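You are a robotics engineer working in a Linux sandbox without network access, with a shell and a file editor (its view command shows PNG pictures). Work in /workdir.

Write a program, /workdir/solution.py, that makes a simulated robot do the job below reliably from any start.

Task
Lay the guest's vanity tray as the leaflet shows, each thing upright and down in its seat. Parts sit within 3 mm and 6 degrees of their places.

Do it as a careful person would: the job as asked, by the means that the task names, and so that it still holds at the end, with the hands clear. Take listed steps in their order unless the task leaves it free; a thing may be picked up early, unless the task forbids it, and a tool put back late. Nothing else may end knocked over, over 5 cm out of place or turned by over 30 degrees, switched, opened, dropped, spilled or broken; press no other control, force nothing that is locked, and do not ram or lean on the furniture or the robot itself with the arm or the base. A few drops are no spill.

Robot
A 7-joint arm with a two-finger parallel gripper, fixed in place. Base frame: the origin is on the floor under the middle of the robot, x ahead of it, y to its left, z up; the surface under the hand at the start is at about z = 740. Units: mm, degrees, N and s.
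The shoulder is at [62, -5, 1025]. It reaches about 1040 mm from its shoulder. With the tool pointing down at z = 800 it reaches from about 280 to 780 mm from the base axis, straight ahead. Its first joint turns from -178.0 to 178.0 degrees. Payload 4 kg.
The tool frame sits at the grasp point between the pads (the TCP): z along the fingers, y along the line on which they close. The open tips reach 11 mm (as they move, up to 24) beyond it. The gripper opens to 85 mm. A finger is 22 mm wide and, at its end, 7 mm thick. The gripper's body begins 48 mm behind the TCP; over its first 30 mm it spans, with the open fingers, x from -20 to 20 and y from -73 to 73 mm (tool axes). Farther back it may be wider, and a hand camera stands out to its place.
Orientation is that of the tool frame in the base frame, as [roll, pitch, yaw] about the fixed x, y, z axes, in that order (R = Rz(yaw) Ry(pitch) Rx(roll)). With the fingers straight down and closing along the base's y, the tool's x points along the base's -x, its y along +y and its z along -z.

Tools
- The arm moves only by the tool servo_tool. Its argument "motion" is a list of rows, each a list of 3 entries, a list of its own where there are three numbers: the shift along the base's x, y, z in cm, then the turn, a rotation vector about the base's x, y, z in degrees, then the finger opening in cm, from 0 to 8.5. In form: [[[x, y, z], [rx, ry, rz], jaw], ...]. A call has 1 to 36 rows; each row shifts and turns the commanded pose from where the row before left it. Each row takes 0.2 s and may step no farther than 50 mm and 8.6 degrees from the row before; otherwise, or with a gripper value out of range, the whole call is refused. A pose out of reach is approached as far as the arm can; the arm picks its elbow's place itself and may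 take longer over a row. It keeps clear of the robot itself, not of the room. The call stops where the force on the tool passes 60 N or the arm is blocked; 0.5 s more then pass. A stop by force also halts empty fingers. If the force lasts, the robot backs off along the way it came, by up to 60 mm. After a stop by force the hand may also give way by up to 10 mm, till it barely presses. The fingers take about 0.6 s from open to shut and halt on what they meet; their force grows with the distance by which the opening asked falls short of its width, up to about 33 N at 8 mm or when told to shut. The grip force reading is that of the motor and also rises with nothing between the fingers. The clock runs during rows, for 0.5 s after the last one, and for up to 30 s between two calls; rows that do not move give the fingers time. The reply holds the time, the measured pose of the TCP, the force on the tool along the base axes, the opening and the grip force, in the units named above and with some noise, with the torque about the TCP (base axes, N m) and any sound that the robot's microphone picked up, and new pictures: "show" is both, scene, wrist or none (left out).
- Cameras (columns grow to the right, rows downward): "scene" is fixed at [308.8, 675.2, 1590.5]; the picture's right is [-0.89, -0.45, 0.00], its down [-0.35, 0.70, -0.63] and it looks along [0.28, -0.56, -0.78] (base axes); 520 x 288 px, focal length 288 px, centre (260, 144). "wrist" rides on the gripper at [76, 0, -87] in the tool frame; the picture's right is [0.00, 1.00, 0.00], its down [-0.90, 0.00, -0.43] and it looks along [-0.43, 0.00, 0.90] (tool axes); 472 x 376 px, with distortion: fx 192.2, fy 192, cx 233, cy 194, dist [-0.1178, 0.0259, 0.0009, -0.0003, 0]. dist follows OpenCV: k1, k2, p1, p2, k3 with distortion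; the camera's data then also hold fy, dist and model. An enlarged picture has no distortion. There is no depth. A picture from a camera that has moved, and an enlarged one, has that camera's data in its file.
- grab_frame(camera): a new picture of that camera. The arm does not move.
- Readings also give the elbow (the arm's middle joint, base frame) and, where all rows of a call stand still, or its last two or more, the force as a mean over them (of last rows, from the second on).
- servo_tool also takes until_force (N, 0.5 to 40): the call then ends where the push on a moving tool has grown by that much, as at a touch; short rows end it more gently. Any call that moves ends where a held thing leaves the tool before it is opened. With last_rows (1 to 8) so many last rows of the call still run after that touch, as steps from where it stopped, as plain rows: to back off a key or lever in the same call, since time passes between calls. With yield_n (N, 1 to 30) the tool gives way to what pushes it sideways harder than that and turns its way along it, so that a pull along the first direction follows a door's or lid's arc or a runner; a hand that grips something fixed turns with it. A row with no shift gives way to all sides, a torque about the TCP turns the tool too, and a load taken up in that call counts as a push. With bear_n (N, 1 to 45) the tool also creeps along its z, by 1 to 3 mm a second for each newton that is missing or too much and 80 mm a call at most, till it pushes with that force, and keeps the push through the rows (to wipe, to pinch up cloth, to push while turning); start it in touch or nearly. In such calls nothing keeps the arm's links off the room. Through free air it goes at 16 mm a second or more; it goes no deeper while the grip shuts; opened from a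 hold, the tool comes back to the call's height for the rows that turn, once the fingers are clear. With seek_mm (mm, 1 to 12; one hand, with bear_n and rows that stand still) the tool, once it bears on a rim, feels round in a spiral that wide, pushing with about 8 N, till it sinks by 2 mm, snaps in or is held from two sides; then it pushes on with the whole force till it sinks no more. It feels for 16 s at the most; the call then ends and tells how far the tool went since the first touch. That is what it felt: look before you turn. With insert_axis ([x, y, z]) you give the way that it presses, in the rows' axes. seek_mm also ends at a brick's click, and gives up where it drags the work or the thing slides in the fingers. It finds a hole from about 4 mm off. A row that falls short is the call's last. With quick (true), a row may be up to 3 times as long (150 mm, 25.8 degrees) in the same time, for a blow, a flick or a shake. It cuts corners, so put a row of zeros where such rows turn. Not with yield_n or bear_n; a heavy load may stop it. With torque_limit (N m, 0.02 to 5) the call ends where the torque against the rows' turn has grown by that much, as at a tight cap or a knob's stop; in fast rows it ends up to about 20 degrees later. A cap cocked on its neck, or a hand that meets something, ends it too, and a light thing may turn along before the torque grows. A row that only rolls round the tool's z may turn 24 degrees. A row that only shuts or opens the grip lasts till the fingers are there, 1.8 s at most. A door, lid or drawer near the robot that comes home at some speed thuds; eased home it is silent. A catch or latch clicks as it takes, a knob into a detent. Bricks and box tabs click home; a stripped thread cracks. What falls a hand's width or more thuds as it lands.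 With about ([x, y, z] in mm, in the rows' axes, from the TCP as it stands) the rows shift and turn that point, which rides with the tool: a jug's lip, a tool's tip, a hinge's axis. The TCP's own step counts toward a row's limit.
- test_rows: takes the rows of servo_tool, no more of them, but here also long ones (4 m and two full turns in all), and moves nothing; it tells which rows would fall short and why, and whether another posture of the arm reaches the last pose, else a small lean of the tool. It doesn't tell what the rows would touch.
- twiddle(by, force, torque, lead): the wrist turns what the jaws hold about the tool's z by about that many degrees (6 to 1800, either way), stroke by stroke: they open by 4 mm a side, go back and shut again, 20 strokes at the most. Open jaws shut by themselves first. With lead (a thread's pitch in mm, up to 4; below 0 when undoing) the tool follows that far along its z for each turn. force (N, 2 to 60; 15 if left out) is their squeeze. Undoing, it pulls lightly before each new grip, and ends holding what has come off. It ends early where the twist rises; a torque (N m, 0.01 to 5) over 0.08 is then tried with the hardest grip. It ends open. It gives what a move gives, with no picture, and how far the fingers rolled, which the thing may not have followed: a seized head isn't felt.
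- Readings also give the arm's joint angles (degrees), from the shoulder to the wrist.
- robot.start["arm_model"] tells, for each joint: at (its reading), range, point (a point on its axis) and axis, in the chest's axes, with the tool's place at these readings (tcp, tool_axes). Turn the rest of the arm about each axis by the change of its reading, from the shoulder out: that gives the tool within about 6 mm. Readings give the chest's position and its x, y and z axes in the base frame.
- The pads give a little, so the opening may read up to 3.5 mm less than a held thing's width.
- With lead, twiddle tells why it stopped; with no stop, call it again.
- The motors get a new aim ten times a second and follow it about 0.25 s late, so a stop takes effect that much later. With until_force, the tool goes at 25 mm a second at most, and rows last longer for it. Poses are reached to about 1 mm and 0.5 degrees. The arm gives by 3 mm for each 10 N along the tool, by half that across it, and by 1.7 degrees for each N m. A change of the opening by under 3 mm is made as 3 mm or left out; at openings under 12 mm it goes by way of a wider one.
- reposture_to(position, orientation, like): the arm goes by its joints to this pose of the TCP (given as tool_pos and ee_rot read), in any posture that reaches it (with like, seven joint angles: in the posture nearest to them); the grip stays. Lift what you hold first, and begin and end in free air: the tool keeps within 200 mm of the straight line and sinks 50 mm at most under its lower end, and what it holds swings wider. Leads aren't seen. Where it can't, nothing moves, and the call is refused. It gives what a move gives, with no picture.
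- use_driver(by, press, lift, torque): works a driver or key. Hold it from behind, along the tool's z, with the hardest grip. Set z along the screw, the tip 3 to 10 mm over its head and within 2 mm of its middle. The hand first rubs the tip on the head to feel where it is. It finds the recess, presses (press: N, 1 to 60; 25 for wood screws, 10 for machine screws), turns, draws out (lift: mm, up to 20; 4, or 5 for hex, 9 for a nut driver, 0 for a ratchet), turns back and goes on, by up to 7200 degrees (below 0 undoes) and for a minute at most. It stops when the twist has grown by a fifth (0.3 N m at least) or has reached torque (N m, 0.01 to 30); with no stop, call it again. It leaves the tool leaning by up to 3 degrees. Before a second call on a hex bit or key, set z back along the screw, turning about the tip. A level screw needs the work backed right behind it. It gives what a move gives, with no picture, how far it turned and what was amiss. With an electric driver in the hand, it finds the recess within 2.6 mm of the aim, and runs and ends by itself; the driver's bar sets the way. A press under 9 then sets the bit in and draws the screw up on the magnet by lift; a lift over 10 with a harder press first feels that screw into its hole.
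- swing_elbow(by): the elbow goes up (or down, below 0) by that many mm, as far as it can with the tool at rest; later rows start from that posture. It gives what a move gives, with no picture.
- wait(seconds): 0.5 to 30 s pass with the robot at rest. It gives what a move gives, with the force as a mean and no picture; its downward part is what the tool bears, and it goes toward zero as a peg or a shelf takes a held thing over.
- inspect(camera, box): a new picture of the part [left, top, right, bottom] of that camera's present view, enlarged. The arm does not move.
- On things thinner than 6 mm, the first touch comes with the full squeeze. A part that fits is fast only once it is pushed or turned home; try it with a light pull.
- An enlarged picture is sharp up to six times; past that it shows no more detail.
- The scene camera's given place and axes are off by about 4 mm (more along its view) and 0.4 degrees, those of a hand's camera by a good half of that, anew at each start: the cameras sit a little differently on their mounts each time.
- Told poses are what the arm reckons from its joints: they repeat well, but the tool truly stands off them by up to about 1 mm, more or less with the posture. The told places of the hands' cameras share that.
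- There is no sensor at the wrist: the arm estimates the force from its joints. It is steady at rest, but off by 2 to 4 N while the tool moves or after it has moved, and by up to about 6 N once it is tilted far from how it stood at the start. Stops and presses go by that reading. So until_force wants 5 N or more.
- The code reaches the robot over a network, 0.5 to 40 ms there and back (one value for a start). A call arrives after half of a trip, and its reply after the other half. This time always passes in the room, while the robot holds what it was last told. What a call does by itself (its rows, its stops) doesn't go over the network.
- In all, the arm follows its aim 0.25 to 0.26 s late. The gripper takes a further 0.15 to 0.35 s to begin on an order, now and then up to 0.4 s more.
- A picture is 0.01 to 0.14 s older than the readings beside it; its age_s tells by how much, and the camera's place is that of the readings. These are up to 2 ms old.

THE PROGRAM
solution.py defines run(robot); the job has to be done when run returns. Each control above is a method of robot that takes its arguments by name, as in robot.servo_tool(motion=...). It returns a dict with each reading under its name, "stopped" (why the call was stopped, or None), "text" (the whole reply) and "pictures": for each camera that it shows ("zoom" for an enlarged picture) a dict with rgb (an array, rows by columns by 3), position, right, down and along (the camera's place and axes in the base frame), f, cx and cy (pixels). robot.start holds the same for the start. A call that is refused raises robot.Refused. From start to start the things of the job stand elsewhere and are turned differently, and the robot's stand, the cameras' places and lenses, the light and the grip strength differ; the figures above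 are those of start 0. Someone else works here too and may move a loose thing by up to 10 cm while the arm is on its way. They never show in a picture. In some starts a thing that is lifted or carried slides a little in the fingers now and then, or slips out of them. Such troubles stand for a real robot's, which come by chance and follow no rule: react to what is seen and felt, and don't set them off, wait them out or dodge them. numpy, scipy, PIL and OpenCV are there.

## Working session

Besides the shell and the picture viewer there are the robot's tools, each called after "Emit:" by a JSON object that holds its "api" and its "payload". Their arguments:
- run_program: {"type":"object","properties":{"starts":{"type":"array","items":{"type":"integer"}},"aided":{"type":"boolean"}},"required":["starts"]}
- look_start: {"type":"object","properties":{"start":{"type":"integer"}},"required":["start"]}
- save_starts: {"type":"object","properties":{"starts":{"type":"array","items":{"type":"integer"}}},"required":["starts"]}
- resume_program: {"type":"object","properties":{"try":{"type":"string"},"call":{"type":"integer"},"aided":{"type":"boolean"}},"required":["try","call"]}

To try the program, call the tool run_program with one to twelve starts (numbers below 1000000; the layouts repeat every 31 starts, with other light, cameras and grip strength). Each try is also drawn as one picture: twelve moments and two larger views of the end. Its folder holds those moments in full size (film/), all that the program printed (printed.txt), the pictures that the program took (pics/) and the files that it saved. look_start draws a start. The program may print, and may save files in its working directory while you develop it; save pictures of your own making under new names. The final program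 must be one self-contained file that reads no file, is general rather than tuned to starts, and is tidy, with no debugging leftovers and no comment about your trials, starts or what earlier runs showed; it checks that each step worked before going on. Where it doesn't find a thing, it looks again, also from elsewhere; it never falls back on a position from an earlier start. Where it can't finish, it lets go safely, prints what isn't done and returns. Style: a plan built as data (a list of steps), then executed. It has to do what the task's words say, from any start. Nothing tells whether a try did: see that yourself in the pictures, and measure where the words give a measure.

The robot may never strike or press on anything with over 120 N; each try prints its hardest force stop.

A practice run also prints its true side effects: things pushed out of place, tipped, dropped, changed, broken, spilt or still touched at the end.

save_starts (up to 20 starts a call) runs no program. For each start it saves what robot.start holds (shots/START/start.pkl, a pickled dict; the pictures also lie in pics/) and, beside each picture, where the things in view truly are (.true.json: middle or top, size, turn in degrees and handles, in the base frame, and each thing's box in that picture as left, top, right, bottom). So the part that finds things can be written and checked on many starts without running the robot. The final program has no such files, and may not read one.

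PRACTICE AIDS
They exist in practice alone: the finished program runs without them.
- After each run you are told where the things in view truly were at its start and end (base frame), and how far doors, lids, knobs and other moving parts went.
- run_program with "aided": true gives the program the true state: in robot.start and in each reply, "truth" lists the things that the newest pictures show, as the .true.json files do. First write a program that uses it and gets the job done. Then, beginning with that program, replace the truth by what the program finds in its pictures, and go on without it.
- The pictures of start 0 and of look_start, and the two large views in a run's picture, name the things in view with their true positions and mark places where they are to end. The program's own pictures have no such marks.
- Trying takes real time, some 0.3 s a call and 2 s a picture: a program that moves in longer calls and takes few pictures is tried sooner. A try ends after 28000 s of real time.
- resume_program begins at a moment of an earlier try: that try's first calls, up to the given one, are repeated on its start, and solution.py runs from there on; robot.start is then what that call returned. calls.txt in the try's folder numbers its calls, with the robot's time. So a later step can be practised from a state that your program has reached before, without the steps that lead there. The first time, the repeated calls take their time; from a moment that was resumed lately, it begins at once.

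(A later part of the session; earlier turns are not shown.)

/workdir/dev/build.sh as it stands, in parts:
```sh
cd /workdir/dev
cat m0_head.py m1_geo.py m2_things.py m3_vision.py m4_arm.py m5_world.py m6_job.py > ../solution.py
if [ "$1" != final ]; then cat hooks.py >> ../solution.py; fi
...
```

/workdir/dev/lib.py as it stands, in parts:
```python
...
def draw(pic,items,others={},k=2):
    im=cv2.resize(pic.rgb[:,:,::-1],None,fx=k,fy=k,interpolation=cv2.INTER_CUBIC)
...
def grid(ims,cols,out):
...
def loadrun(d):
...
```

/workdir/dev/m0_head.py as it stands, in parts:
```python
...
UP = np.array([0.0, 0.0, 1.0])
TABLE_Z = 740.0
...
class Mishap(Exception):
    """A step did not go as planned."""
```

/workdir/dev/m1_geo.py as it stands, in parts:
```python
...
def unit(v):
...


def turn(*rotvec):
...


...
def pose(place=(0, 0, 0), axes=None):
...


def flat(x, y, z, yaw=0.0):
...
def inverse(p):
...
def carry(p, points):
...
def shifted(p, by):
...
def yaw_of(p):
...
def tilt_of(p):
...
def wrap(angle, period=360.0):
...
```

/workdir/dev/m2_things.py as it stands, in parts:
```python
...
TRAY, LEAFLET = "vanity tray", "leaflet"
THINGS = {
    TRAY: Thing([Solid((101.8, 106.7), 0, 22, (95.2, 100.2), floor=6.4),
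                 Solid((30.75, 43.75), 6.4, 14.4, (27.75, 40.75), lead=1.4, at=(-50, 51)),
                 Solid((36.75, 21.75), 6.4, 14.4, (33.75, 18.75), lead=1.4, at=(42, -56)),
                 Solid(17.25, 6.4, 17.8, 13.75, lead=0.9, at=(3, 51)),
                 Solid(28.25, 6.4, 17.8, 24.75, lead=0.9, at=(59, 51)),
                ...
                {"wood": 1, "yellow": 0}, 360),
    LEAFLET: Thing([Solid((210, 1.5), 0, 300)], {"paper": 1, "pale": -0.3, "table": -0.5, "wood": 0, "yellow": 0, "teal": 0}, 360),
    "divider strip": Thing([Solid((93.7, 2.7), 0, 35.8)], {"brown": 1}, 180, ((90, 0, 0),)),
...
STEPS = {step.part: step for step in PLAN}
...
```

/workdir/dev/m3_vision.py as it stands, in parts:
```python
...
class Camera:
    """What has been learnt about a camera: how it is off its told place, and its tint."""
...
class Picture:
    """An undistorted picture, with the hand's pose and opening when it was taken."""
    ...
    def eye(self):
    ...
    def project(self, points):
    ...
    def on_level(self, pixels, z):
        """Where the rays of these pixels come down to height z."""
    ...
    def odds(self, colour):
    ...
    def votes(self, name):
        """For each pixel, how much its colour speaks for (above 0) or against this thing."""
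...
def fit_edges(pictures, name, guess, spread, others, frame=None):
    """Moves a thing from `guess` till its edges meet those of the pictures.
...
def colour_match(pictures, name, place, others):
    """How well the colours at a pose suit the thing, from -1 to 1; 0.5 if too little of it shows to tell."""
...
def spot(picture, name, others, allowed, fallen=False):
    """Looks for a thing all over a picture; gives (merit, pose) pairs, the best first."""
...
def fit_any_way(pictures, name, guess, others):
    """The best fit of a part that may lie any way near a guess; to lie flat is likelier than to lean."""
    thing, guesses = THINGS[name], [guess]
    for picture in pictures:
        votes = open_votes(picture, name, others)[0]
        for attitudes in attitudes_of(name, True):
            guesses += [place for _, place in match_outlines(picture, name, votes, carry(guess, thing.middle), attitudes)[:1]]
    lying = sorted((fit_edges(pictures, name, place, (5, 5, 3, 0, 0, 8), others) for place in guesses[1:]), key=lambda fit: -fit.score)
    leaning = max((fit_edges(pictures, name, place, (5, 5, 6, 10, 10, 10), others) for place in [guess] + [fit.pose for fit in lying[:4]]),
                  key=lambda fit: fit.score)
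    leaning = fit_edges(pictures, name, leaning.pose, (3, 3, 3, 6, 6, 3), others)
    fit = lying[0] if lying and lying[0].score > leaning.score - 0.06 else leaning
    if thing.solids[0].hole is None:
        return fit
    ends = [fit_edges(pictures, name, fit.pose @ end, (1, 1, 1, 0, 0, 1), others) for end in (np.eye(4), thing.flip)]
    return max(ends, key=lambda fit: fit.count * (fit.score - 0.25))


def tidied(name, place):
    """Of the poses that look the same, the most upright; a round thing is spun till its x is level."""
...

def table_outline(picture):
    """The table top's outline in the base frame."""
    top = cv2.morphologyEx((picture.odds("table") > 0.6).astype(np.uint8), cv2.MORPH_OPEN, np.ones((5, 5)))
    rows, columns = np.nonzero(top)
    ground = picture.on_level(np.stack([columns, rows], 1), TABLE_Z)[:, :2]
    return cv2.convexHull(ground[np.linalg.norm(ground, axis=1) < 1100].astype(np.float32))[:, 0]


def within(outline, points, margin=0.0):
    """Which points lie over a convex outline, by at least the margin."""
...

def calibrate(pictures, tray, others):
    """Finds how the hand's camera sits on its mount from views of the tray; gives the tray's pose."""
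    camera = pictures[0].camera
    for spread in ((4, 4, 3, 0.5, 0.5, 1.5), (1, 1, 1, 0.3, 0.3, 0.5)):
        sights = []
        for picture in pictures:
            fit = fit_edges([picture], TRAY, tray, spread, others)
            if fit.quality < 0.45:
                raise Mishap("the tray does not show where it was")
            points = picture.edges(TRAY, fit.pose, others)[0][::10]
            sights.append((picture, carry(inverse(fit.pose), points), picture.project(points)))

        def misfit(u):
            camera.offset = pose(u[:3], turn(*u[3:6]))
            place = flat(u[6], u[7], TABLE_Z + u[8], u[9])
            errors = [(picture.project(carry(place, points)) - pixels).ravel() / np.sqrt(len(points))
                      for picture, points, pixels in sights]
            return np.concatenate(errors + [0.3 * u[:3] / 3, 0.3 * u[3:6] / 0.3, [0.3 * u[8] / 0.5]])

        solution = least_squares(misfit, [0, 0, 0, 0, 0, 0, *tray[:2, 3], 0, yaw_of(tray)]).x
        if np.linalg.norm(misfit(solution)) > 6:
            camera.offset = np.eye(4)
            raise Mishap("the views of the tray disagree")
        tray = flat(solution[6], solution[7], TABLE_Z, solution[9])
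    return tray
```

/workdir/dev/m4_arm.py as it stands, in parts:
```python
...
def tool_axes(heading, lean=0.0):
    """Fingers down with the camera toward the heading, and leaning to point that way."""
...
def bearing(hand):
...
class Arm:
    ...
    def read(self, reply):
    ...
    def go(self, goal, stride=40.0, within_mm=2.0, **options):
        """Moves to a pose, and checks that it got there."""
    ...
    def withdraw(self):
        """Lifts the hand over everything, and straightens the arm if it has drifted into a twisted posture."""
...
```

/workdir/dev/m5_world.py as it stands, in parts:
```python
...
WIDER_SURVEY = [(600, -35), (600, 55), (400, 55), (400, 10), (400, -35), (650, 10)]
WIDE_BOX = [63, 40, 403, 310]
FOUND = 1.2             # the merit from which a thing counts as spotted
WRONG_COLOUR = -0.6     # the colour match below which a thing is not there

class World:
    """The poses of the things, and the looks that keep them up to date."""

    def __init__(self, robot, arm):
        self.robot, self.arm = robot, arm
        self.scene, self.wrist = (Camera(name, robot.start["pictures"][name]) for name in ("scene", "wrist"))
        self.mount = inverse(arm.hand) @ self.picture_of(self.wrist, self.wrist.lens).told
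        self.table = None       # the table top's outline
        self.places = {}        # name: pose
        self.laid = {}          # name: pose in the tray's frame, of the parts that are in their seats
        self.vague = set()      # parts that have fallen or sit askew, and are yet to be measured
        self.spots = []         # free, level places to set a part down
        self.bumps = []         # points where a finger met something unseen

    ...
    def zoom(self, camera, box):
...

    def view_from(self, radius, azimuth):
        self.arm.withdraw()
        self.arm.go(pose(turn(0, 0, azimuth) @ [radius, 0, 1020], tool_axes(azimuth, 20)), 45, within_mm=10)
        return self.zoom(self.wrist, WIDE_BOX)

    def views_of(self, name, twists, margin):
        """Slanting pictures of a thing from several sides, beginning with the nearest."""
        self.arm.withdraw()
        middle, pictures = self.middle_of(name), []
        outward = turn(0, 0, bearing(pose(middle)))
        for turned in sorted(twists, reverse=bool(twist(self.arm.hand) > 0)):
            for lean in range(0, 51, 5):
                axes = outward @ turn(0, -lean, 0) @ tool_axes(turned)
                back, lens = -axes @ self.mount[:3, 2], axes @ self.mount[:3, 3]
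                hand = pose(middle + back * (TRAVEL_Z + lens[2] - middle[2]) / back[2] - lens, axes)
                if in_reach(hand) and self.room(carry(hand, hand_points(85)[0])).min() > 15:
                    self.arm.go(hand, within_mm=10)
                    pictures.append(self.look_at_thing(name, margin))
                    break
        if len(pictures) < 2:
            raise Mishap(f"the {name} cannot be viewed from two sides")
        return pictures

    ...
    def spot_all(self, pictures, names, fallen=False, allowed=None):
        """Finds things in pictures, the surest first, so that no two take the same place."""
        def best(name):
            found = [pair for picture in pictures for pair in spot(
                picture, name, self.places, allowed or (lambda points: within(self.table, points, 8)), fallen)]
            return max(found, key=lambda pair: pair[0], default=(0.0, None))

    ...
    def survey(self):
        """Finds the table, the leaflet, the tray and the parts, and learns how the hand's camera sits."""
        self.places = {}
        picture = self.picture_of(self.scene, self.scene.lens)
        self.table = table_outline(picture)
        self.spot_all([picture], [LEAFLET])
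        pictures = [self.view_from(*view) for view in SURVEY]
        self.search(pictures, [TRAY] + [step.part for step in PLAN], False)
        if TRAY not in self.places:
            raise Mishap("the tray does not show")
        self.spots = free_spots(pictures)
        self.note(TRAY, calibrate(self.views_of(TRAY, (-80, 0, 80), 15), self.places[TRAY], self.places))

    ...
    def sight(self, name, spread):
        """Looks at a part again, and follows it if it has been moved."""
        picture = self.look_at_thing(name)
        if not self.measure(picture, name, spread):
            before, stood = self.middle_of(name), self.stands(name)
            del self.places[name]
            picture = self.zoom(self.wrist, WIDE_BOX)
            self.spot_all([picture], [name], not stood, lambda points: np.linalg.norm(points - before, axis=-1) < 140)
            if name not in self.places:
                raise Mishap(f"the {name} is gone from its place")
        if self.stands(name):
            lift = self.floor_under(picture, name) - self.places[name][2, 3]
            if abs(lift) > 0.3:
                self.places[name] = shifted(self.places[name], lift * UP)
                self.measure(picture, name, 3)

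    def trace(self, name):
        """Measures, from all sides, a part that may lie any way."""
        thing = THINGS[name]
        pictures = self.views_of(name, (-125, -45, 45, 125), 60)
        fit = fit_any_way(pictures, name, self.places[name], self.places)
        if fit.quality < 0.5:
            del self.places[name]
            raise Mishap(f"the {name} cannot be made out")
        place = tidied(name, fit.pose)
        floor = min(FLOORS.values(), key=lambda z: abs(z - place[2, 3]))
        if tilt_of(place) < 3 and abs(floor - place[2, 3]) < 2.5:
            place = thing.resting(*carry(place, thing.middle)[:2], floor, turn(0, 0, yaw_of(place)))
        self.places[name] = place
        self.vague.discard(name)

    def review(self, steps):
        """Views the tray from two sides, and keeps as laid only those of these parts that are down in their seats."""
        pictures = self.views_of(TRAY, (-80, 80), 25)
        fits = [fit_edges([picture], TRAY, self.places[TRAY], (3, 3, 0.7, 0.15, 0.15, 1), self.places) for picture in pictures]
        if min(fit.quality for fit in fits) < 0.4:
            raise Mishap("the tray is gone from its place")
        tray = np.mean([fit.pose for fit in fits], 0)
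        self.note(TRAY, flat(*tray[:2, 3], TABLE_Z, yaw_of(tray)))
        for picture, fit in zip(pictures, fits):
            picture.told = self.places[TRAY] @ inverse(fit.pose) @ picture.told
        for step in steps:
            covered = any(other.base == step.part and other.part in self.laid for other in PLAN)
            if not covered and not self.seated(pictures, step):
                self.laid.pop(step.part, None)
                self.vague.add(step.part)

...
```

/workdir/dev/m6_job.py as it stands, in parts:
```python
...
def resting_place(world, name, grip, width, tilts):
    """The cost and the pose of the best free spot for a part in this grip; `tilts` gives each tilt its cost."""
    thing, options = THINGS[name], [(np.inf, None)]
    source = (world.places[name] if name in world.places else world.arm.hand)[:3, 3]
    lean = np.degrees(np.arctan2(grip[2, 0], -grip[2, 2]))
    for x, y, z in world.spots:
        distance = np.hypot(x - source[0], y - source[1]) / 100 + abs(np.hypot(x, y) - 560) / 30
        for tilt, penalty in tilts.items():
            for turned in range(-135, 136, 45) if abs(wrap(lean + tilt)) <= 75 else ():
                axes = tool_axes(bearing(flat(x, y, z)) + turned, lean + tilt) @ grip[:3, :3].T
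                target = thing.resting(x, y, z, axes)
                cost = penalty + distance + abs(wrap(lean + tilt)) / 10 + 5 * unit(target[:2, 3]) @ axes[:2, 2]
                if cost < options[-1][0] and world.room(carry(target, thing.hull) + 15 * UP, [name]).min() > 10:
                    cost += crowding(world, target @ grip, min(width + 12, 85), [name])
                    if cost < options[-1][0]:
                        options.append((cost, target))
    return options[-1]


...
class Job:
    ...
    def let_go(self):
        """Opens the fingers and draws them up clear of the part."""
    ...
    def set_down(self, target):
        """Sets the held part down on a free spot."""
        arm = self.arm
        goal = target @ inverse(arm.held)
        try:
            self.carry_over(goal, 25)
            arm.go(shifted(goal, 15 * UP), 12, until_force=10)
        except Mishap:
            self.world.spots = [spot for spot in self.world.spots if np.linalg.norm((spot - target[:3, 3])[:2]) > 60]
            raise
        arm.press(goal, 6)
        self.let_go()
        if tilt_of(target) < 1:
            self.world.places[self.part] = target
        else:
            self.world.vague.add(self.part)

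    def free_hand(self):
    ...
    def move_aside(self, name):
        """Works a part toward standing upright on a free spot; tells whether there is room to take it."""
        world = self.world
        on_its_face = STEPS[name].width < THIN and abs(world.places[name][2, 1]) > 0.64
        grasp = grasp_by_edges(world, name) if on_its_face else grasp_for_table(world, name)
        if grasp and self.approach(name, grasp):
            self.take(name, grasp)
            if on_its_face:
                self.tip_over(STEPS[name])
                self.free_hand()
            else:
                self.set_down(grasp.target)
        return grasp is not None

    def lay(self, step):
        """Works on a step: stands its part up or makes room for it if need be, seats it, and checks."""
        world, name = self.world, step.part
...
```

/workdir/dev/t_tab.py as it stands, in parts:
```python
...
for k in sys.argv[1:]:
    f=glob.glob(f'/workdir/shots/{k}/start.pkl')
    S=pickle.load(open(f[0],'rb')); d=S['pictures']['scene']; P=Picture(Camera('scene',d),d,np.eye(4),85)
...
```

View /workdir/v/a.png

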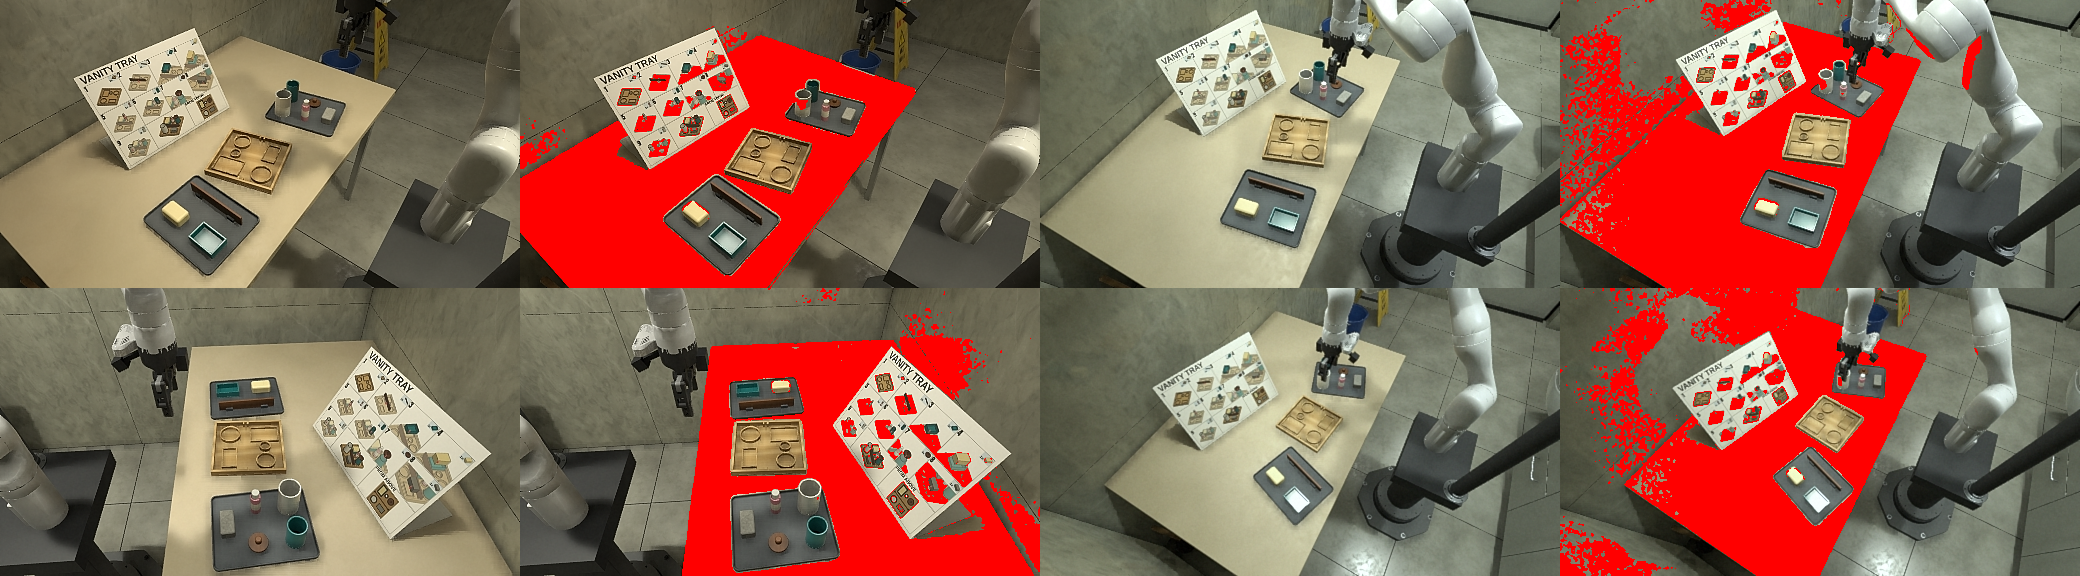

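```bash
cd /workdir/dev; python3 - <<'E'
s=open('m3_vision.py').read()
s=s.replace('''    fit = lying[0] if lying and lying[0].score > leaning.score - 0.06 else leaning
    if thing.solids[0].hole is None:
        return fit
    ends = [fit_edges(pictures, name, fit.pose @ end, (1, 1, 1, 0, 0, 1), others) for end in (np.eye(4), thing.flip)]
    return max(ends, key=lambda fit: fit.count * (fit.score - 0.25))
''','''    return lying[0] if lying and lying[0].score > leaning.score - 0.06 else leaning


def mouth_first(pictures, name, place, others):
    """The pose of a hollow part, with its ends swapped if its mouth shows better at the other one."""
    ends = [place, place @ THINGS[name].flip]
    fits = [fit_edges(pictures, name, end, (1, 1, 1, 0, 0, 1), others) for end in ends]
    return ends[np.argmax([fit.count * (fit.score - 0.25) for fit in fits])]
''')
a=s.index('def table_outline'); b=s.index('def calibrate')
s=s[:a]+'''def table_outline(picture, known):
    """The table top's outline in the base frame, grown by what this picture shows of it."""
    top = cv2.morphologyEx((picture.odds("table") > 0.6).astype(np.uint8), cv2.MORPH_OPEN, np.ones((13, 13)))
    rows, columns = np.nonzero(top)
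    ground = picture.on_level(np.stack([columns, rows], 1), TABLE_Z)[:, :2]
    ground = np.vstack([known, ground[(ground[:, 0] > 250) & (np.linalg.norm(ground, axis=1) < 1100)]])
    return cv2.convexHull(ground.astype(np.float32))[:, 0] if len(ground) else known


def inset(outline, points):
    """How far points lie within a convex outline."""
    inward = unit(np.roll(outline, -1, 0) - outline)[:, ::-1] * [-1, 1]
    return np.min(points[..., :2] @ inward.T - np.sum(outline * inward, 1), -1, initial=1000)


'''+s[b:]
open('m3_vision.py','w').write(s)

s=open('m5_world.py').read()
s=s.replace('''        self.table = None       # the table top's outline
''','''        self.table = np.zeros((0, 2))   # the table top's outline
''')
s=s.replace('''        return self.zoom(self.wrist, WIDE_BOX)

    def views_of(self, name, twists, margin):
        """Slanting pictures of a thing from several sides, beginning with the nearest."""''','''        picture = self.zoom(self.wrist, WIDE_BOX)
        self.table = table_outline(picture, self.table)
        return picture

    def views_of(self, name, twists, margin, slants=(0,)):
        """Pictures of a thing from several sides, beginning with the nearest; a slant makes the view flatter."""''')
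s=s.replace('''            for lean in range(0, 51, 5):
                axes = outward @ turn(0, -lean, 0) @ tool_axes(turned)
                back, lens = -axes @ self.mount[:3, 2], axes @ self.mount[:3, 3]
''','''            for slant, lean in product(slants, range(0, 51, 5)):
                axes = outward @ turn(0, -lean, 0) @ tool_axes(turned)
                back, lens = -axes @ turn(0, -slant, 0) @ self.mount[:3, 2], axes @ self.mount[:3, 3]
''')
s=s.replace("(lambda points: within(self.table, points, 8))","(lambda points: inset(self.table, points) > 8)")
s=s.replace("self.table = table_outline(picture)\n","self.table = table_outline(picture, self.table)\n")
s=s.replace('''        if fit.quality < 0.5:
            del self.places[name]
            raise Mishap(f"the {name} cannot be made out")
        place = tidied(name, fit.pose)
''','''        place = fit.pose
        if fit.quality < 0.5 or colour_match(pictures, name, place, self.places) < WRONG_COLOUR:
            del self.places[name]
            raise Mishap(f"the {name} cannot be made out")
        if thing.solids[0].hole is not None:
            if abs(place[2, 2]) < 0.7:
                self.places[name] = place
                along = np.degrees(np.arctan2(place[1, 2], place[0, 2])) - bearing(place)
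                pictures = self.views_of(name, np.clip(wrap(along + np.array([0, 180])), -125, 125), 30, (18, 9, 0))
            place = mouth_first(pictures, name, place, self.places)
        place = tidied(name, place)
''')
open('m5_world.py','w').write(s)

s=open('m6_job.py').read()
s=s.replace('''        distance = np.hypot(x - source[0], y - source[1]) / 100 + abs(np.hypot(x, y) - 560) / 30
''','''        distance = np.hypot(x - source[0], y - source[1]) / 100 + abs(np.hypot(x, y) - 560) / 30
        if z == TABLE_Z and not thing.period:
            distance += 3 + max(170 - inset(world.table, np.array([x, y])), 0) / 10     # it might roll off
''')
s=s.replace('''        self.let_go()
        if tilt_of(target) < 1:
            self.world.places[self.part] = target
        else:
            self.world.vague.add(self.part)
''','''        self.let_go()
        self.world.vague.add(self.part)
''')
s=s.replace('''                self.set_down(grasp.target)
        return grasp is not None
''','''                self.set_down(grasp.target)
        elif grasp:
            world.vague.add(name)
        return grasp is not None
''')
open('m6_job.py','w').write(s)
E
cat t_rev.py; grep -n -B6 "seated false pumice" ../runs/01[3-6]*/dbg.txt | grep "fit pumice" | cut -c1-190 | tail -24
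```

```text
from lib import *
import sys
# t_rev.py run:part:k ...  crops of review views with the snug fit
ims=[]
for a in sys.argv[1:]:
    r,name,k=a.split(':'); L=loadrun(r); name=[n for n in THINGS if name in n][0]
    vs=[v for v in L if 'review' in v['stack'] and any(f[0]==name for f in v['fits'])][2*int(k):2*int(k)+2]
    tray=np.mean([v['fits'][0][1] for v in vs],0); tray=flat(*tray[:2,3],740,yaw_of(tray))
    for v in vs:
        p=v['P']; p.told=tray@inverse(v['fits'][0][1])@p.told
        f=[f for f in v['fits'] if f[0]==name][0]
        im=draw(p,[(name,f[1])],f[5],k=2); c=(p.project(carry(f[1],THINGS[name].middle))*2).astype(int)
        im=cv2.copyMakeBorder(im,300,300,300,300,0); h=150
        ims.append(im[c[1]+300-h:c[1]+300+h,c[0]+300-h:c[0]+300+h]); print(v['T'].get(name,{}).get('centre'),np.round(carry(f[1],THINGS[name].middle),1),round(f[2],2))
grid(ims,4,'a.png')
../runs/013_start12/dbg.txt-434-      fit pumice stone (0.4, 0.4, 0, 0, 0, 1) q=0.34/0.28 [488.0, 90.8, 746.0] yaw -87.8 tilt 0.0 by [-0.1, 0.2, 0.0]
../runs/013_start12/dbg.txt-435-      fit pumice stone (3, 3, 4, 4, 4, 2) q=0.72/0.52 [490.9, 85.0, 744.3] yaw -86.4 tilt 3.2 by [2.7, -5.6, -4.7]
../runs/014_start0/dbg.txt-822-      fit pumice stone (0.4, 0.4, 0, 0, 0, 1) q=0.30/0.22 [547.2, 56.5, 746.0] yaw -94.1 tilt 0.0 by [-0.2, 0.3, 0.0]
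../runs/014_start0/dbg.txt-823-      fit pumice stone (3, 3, 4, 4, 4, 2) q=0.64/0.39 [549.3, 50.6, 744.9] yaw -93.7 tilt 1.4 by [2.0, -5.6, -4.1]
../runs/014_start0/dbg.txt-952-      fit pumice stone (0.4, 0.4, 0, 0, 0, 1) q=0.45/0.28 [547.5, 56.2, 746.0] yaw -93.5 tilt 0.0 by [0.1, 0.3, 0.0]
../runs/014_start0/dbg.txt-953-      fit pumice stone (3, 3, 4, 4, 4, 2) q=0.74/0.47 [550.3, 57.3, 750.2] yaw -94.2 tilt 4.6 by [2.9, 1.3, 1.2]
../runs/014_start0/dbg.txt-1102-      fit pumice stone (0.4, 0.4, 0, 0, 0, 1) q=0.75/0.44 [547.0, 54.8, 746.0] yaw -93.1 tilt 0.0 by [-0.4, -1.7, 0.0]
../runs/014_start0/dbg.txt-1103-      fit pumice stone (3, 3, 4, 4, 4, 2) q=0.81/0.54 [550.3, 58.1, 750.5] yaw -94.4 tilt 5.2 by [2.9, 1.5, 1.5]
../runs/014_start2/dbg.txt-635-      fit pumice stone (0.4, 0.4, 0, 0, 0, 1) q=0.73/0.50 [482.8, 120.7, 746.0] yaw -99.8 tilt 0.0 by [-0.1, 0.5, 0.0]
../runs/014_start2/dbg.txt-636-      fit pumice stone (3, 3, 4, 4, 4, 2) q=0.75/0.61 [485.5, 121.0, 749.5] yaw -98.1 tilt 1.9 by [2.5, 0.8, 0.5]
../runs/014_start2/dbg.txt-719-      fit pumice stone (0.4, 0.4, 0, 0, 0, 1) q=0.73/0.49 [483.1, 118.7, 746.0] yaw -95.1 tilt 0.0 by [-0.0, -1.3, 0.0]
../runs/014_start2/dbg.txt-720-      fit pumice stone (3, 3, 4, 4, 4, 2) q=0.80/0.64 [485.6, 121.1, 749.6] yaw -97.9 tilt 2.1 by [2.4, 1.1, 0.6]
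../runs/014_start2/dbg.txt-849-      fit pumice stone (0.4, 0.4, 0, 0, 0, 1) q=0.79/0.53 [482.9, 121.5, 746.0] yaw -99.9 tilt 0.0 by [-0.2, 0.7, 0.0]
../runs/014_start2/dbg.txt-850-      fit pumice stone (3, 3, 4, 4, 4, 2) q=0.85/0.69 [485.6, 121.8, 749.8] yaw -98.5 tilt 2.3 by [2.5, 1.0, 0.8]
../runs/014_start3/dbg.txt-1437-      fit pumice stone (0.4, 0.4, 0, 0, 0, 1) q=0.37/0.28 [588.5, 74.5, 746.0] yaw -84.1 tilt 0.0 by [0.9, 0.3, 0.0]
../runs/014_start3/dbg.txt-1438-      fit pumice stone (3, 3, 4, 4, 4, 2) q=0.82/0.60 [590.6, 70.3, 740.8] yaw -84.1 tilt 0.7 by [3.1, -3.9, -8.2]
../runs/016_start6/dbg.txt-795-      fit pumice stone (0.4, 0.4, 0, 0, 0, 1) q=0.41/0.29 [552.1, 18.2, 746.0] yaw -73.4 tilt 0.0 by [1.2, 0.5, 0.0]
../runs/016_start6/dbg.txt-796-      fit pumice stone (3, 3, 4, 4, 4, 2) q=0.37/0.25 [545.4, 13.7, 756.9] yaw -74.4 tilt 3.7 by [-5.5, -4.0, 7.9]
../runs/016_start8/dbg.txt-814-      fit pumice stone (0.4, 0.4, 0, 0, 0, 1) q=0.79/0.48 [501.3, 128.9, 746.0] yaw -94.9 tilt 0.0 by [-0.1, -1.1, 0.0]
../runs/016_start8/dbg.txt-815-      fit pumice stone (3, 3, 4, 4, 4, 2) q=0.74/0.59 [503.6, 131.5, 749.5] yaw -96.3 tilt 1.9 by [2.1, 1.5, 0.5]
../runs/016_start8/dbg.txt-917-      fit pumice stone (0.4, 0.4, 0, 0, 0, 1) q=0.88/0.49 [501.4, 128.8, 746.0] yaw -94.9 tilt 0.0 by [0.0, -0.8, 0.0]
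../runs/016_start8/dbg.txt-918-      fit pumice stone (3, 3, 4, 4, 4, 2) q=0.98/0.70 [503.2, 130.0, 749.1] yaw -97.5 tilt 6.3 by [1.8, 0.4, 0.1]
../runs/016_start8/dbg.txt-1001-      fit pumice stone (0.4, 0.4, 0, 0, 0, 1) q=0.56/0.37 [502.4, 129.3, 746.0] yaw -96.3 tilt 0.0 by [0.9, -0.6, 0.0]
../runs/016_start8/dbg.txt-1002-      fit pumice stone (3, 3, 4, 4, 4, 2) q=0.58/0.43 [502.3, 125.7, 755.0] yaw -97.0 tilt 3.0 by [0.8, -4.2, 6.0]
```

```bash
cd /workdir/dev; python3 t_rev.py 016_start6:pumice:1 016_start8:pumice:1 016_start8:pumice:2 016_start8:pumice:3 016_start7:pumice:0 016_start5:pumice:0 013_start14:pumice:0 013_start15:pumice:0
```

```text
[551.0, 16.0, 760.0] [551.3  17.  759.8] 0.71
[551.0, 16.0, 760.0] [551.3  17.  759.8] 0.71
[500.0, 130.0, 760.0] [501.4 128.8 759.8] 0.88
[500.0, 130.0, 760.0] [501.4 128.8 759.8] 0.88
[419.0, 204.0, 754.0] [502.4 129.3 759.8] 0.56
[419.0, 204.0, 754.0] [502.4 129.3 759.8] 0.56
[501.0, 131.0, 760.0] [501.2 129.4 759.8] 0.71
[501.0, 131.0, 760.0] [501.2 129.4 759.8] 0.71
[528.0, 151.0, 760.0] [526.1 149.7 759.8] 0.74
[528.0, 151.0, 760.0] [526.1 149.7 759.8] 0.74
[564.0, 46.0, 760.0] [564.2  47.2 759.8] 0.71
[564.0, 46.0, 760.0] [564.2  47.2 759.8] 0.71
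[533.0, 80.0, 760.0] [532.6  82.  759.8] 0.81
[533.0, 80.0, 760.0] [532.6  82.  759.8] 0.81
[653.0, 42.0, 760.0] [652.5  42.6 759.8] 0.73
[653.0, 42.0, 760.0] [652.5  42.6 759.8] 0.73
```

View /workdir/v/a.png

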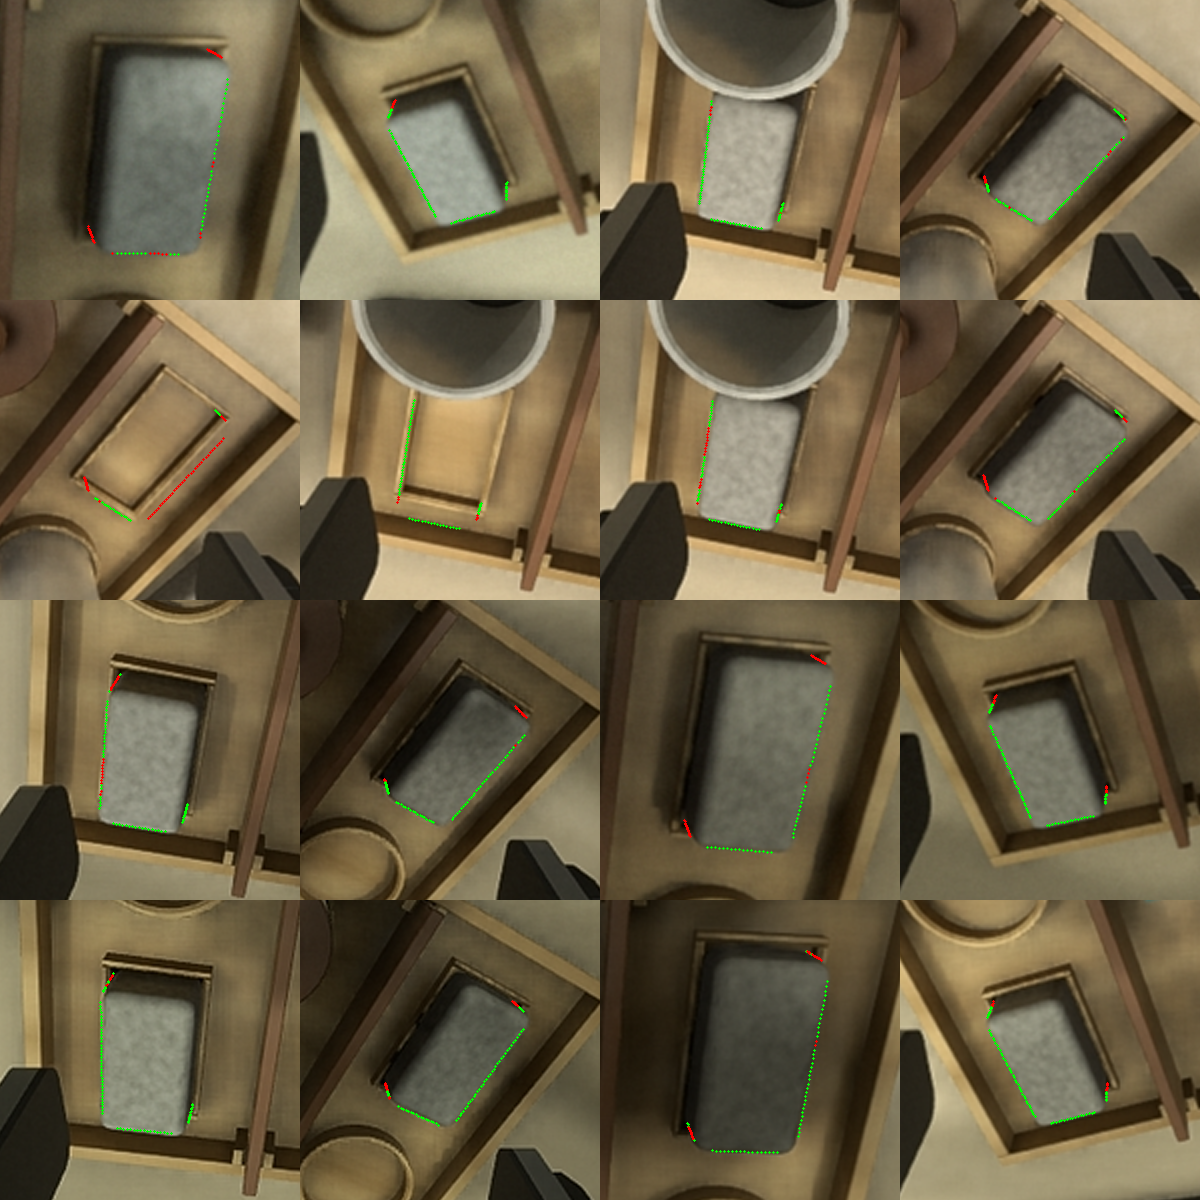

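```bash
cd /workdir/dev; cat > t_seat2.py <<'E'
from lib import *
import sys,os
# seated test on logged reviews; a seat lowered by d simulates a part raised by d
R=[]
for pat in sys.argv[2:]:
  for d in sorted(glob.glob('/workdir/runs/'+pat+'*')):
    if not os.path.exists(d+'/log.pkl'): continue
    L=loadrun(os.path.basename(d)); vs=[v for v in L if 'review' in v['stack']]
    for a,b in zip(vs[::2],vs[1::2]):
        if not a['fits'] or not b['fits']: continue
        tray=np.mean([v['fits'][0][1] for v in (a,b)],0); tray=flat(*tray[:2,3],740,yaw_of(tray)); ps=[]
        for v in (a,b): v['P'].told=tray@inverse(v['fits'][0][1])@v['P'].told; ps.append(v['P'])
        for f in b['fits']:
            name=f[0]
            if name==TRAY or f[4][2]!=0: continue
            T=b['T'].get(name) or a['T'].get(name); seat=f[3]; step=STEPS[name]; thing=THINGS[name]
            if T is None or np.linalg.norm(carry(seat,thing.middle)-T['centre'])>4 or 5<T['tilt']<175: continue
            tu=1 if thing.period else 0
            for dz in (0,4,8):
                s=shifted(seat,-dz*UP); oth=dict(f[5]); oth={k:shifted(p,-dz*UP) for k,p in oth.items()}
                snug=fit_edges(ps,name,s,(step.play/2,step.play/2,0,0,0,tu),oth); free=fit_edges(ps,name,shifted(s,3*UP),(3,3,4,4,4,2*tu),oth)
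                R.append((name,dz,snug.quality,snug.score,free.quality,free.score,carry(free.pose-s,thing.middle)[2]))
pickle.dump(R,open(sys.argv[1],'wb'))
E
(python3 t_seat2.py /tmp/r1.pkl 013 > /tmp/a.txt 2>&1 &  python3 t_seat2.py /tmp/r2.pkl 014 016 > /tmp/b.txt 2>&1; wait); cat /tmp/a.txt /tmp/b.txt; cat > t_seat3.py <<'E'
import pickle,numpy as np
R=pickle.load(open('/tmp/r1.pkl','rb'))+pickle.load(open('/tmp/r2.pkl','rb'))
for n in dict.fromkeys(r[0] for r in R):
    out=[]
    for dz in (0,4,8):
        A=np.array([r[2:] for r in R if r[0]==n and r[1]==dz]); sq,ss,fq,fs,z=A.T
        old=((z>2.5)&(fs>ss+.1))|(sq<.5); new=((z>2.5)&(fs>ss+.1)&(fq>sq+.12))|(sq<.5)
        out.append(f'dz{dz} n{len(A)} old {old.mean():.2f} new {new.mean():.2f} sq {np.percentile(sq,5):.2f}-{np.median(sq):.2f}')
    print(n[:8],' | '.join(out))
E
python3 t_seat3.py
```

```text
divider  dz0 n74 old 0.01 new 0.00 sq 0.71-0.91 | dz4 n74 old 0.53 new 0.26 sq 0.67-0.80 | dz8 n74 old 0.72 new 0.54 sq 0.46-0.65
soap res dz0 n28 old 0.00 new 0.00 sq 0.86-0.89 | dz4 n28 old 1.00 new 1.00 sq 0.49-0.60 | dz8 n28 old 1.00 new 1.00 sq 0.37-0.44
guest so dz0 n87 old 0.00 new 0.00 sq 0.87-0.94 | dz4 n87 old 1.00 new 0.99 sq 0.48-0.61 | dz8 n87 old 1.00 new 1.00 sq 0.34-0.44
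lotion m dz0 n75 old 0.00 new 0.00 sq 0.73-0.81 | dz4 n75 old 1.00 new 1.00 sq 0.37-0.49 | dz8 n75 old 1.00 new 1.00 sq 0.37-0.46
cotton j dz0 n26 old 0.00 new 0.00 sq 0.51-0.82 | dz4 n26 old 1.00 new 1.00 sq 0.39-0.49 | dz8 n26 old 1.00 new 1.00 sq 0.29-0.35
jar stop dz0 n45 old 0.00 new 0.00 sq 0.81-0.88 | dz4 n45 old 1.00 new 1.00 sq 0.41-0.55 | dz8 n45 old 1.00 new 1.00 sq 0.30-0.39
pumice s dz0 n47 old 0.15 new 0.02 sq 0.66-0.74 | dz4 n47 old 0.94 new 0.89 sq 0.42-0.54 | dz8 n47 old 1.00 new 1.00 sq 0.14-0.28
rinsing  dz0 n37 old 0.00 new 0.00 sq 0.79-0.90 | dz4 n37 old 1.00 new 1.00 sq 0.44-0.51 | dz8 n37 old 1.00 new 1.00 sq 0.33-0.40
```

```bash
cd /workdir/dev; cat > t_leaf2.py <<'E'
from lib import *
ims=[]
for k in range(20):
    S=pickle.load(open(f'/workdir/shots/{k}/start.pkl','rb')); d=S['pictures']['scene']; P=Picture(Camera('scene',d),d,np.eye(4),85)
    tab=table_outline(P,np.zeros((0,2)))
    r=spot(P,LEAFLET,{},lambda p:inset(tab,p)>8)
    m,p=r[0]; x,z=np.meshgrid(np.linspace(-210,210,350),np.linspace(300,0,250))
    uv=P.project(carry(p,np.stack([x,0*x,z],-1))).astype(np.float32)
    im=cv2.remap(d['rgb'][:,:,::-1],uv,None,cv2.INTER_CUBIC); im=np.clip(im*(225/np.percentile(im,90,axis=(0,1))),0,255).astype(np.uint8)
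    cv2.putText(im,'%d %.2f'%(k,m),(230,20),0,.6,(0,0,255),2); ims.append(im)
grid(ims,5,'a.png')
E
python3 t_leaf2.py
```

```text
(no output)
```

View /workdir/v/a.png

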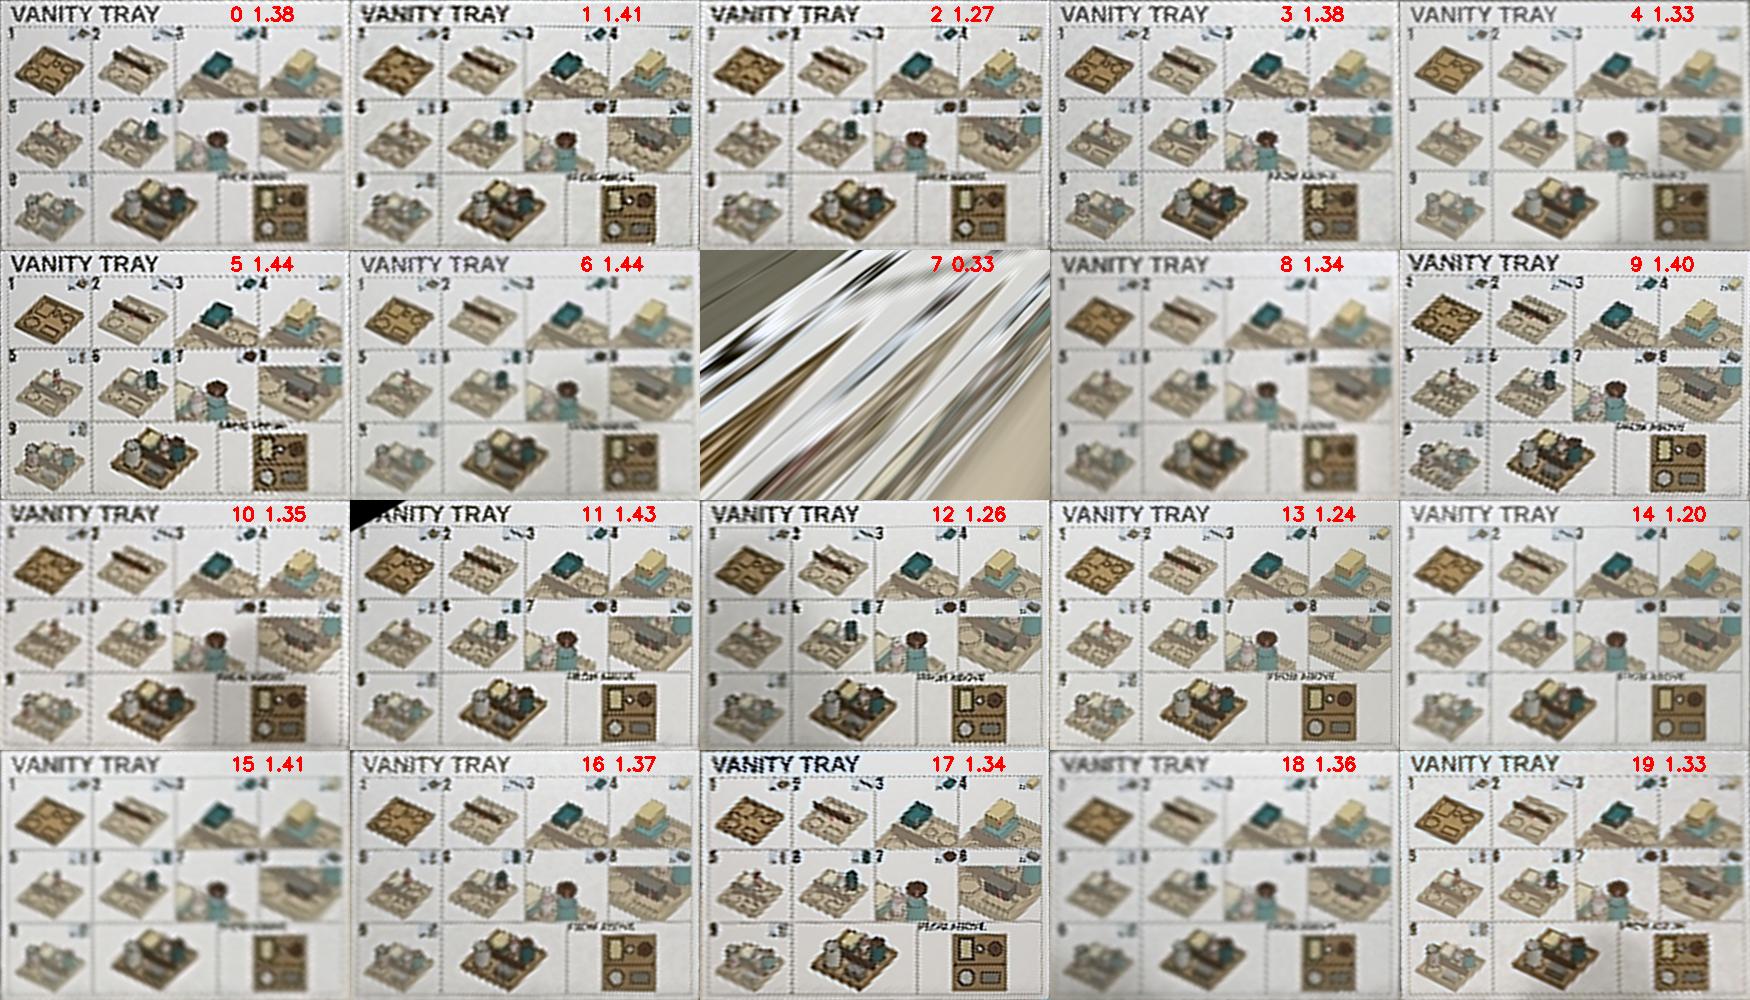

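```bash
cd /workdir/dev; python3 - <<'E'
s=open('m2_things.py').read()
s=s.replace('{"paper": 1, "pale": -0.3, "table": -0.5, "wood": 0, "yellow": 0, "teal": 0}','{"paper": 1.5, "pale": -0.45, "table": -0.75, "wood": 0, "yellow": 0, "teal": 0}')
open('m2_things.py','w').write(s)

s=open('m5_world.py').read()
s=s.replace('''WIDE_BOX =''','''LEAFLET_SURVEY = [(680, 10, 70), (680, -15, 70), (680, 35, 70)]
WIDE_BOX =''')
s=s.replace('''    def view_from(self, radius, azimuth):
        self.arm.withdraw()
        self.arm.go(pose(turn(0, 0, azimuth) @ [radius, 0, 1020], tool_axes(azimuth, 20)), 45, within_mm=10)''','''    def view_from(self, radius, azimuth, lean=20):
        self.arm.withdraw()
        self.arm.go(pose(turn(0, 0, azimuth) @ [radius, 0, 1020], tool_axes(azimuth, lean)), 45, within_mm=10)''')
s=s.replace('''        self.spot_all([picture], [LEAFLET])
''','''        self.spot_all([picture], [LEAFLET], allowed=ahead)
        for view in LEAFLET_SURVEY:
            if LEAFLET not in self.places:
                self.spot_all([self.view_from(*view)], [LEAFLET], allowed=ahead)
''')
s=s.replace('''class World:''','''def ahead(points):
    return (points[..., 0] > 500) & (np.linalg.norm(points[..., :2], axis=-1) < 1250)


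class World:''')
s=s.replace('''"""Views the tray from two sides, and keeps''','''"""Views the tray from three sides, and keeps''')
s=s.replace("pictures = self.views_of(TRAY, (-80, 80), 25)","pictures = self.views_of(TRAY, (-80, 0, 80), 25)")
open('m5_world.py','w').write(s)
E
cat > t_leaf3.py <<'E'
from lib import *
import json
for k in range(20):
    S=pickle.load(open(f'/workdir/shots/{k}/start.pkl','rb')); d=S['pictures']['scene']; P=Picture(Camera('scene',d),d,np.eye(4),85)
    r=spot(P,LEAFLET,{},ahead); m,p=r[0]
    T=json.load(open(glob.glob(f'/workdir/shots/{k}/pics/*scene.true.json')[0])); T=T if isinstance(T,list) else T['things']
    t=[t for t in T if 'leaflet' in t['name']]
    print(k,'%.2f'%m,np.round(carry(p,THINGS[LEAFLET].middle)),'%.0f'%yaw_of(p),[(t['centre'],t['yaw']) for t in t])
E
python3 t_leaf3.py
```

```text
0 1.58 [911. 118. 878.] -104 []
1 1.64 [933. 233. 879.] -84 []
2 1.42 [896.  26. 877.] -104 []
3 1.62 [962. 110. 873.] -98 []
4 1.60 [882. -10. 868.] -89 []
5 1.67 [923. 136. 874.] -96 []
6 1.64 [907. -31. 878.] -109 [([931.0, -24.0, 873.0], -109.0)]
7 1.56 [929.  83. 882.] -74 []
8 1.52 [899. 270. 876.] -106 [([915.0, 268.0, 873.0], -107.0)]
9 1.56 [890. 255. 884.] -97 []
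10 1.53 [934. 149. 880.] -93 []
11 1.63 [957.  50. 879.] -97 []
12 0.36 [942. 218. 875.] -123 []
13 1.54 [1037.   68.  870.] -70 []
14 1.33 [915.  26. 878.] -81 []
15 1.60 [ 1.044e+03 -1.000e+00  8.790e+02] -94 []
16 1.57 [909.  98. 872.] -92 []
17 1.55 [979.  52. 867.] -105 []
18 1.60 [958. 199. 876.] -81 []
19 1.51 [940.  30. 879.] -78 []
```

```bash
cd /workdir/dev; cat > t_leaf4.py <<'E'
from lib import *
import sys
ims=[]
for k in sys.argv[1:]:
    S=pickle.load(open(f'/workdir/shots/{k}/start.pkl','rb')); d=S['pictures']['scene']; P=Picture(Camera('scene',d),d,np.eye(4),85)
    r=spot(P,LEAFLET,{},ahead); print(k,[(round(m,2),round(yaw_of(p))) for m,p in r[:3]])
    ims+=[draw(P,[(LEAFLET,r[0][1])],k=1),cv2.cvtColor(np.clip(128+80*P.votes(LEAFLET),0,255).astype(np.uint8),cv2.COLOR_GRAY2BGR)]
grid(ims,4,'a.png')
E
python3 t_leaf4.py 12 14 2 7
```

```text
12 [(0.36, -123), (0.35, -123), (0.34, -132)]
14 [(1.33, -81), (1.33, -81), (1.33, -81)]
2 [(1.42, -104), (1.42, -104), (1.42, -104)]
7 [(1.56, -74), (1.56, -74), (1.56, -74)]
```

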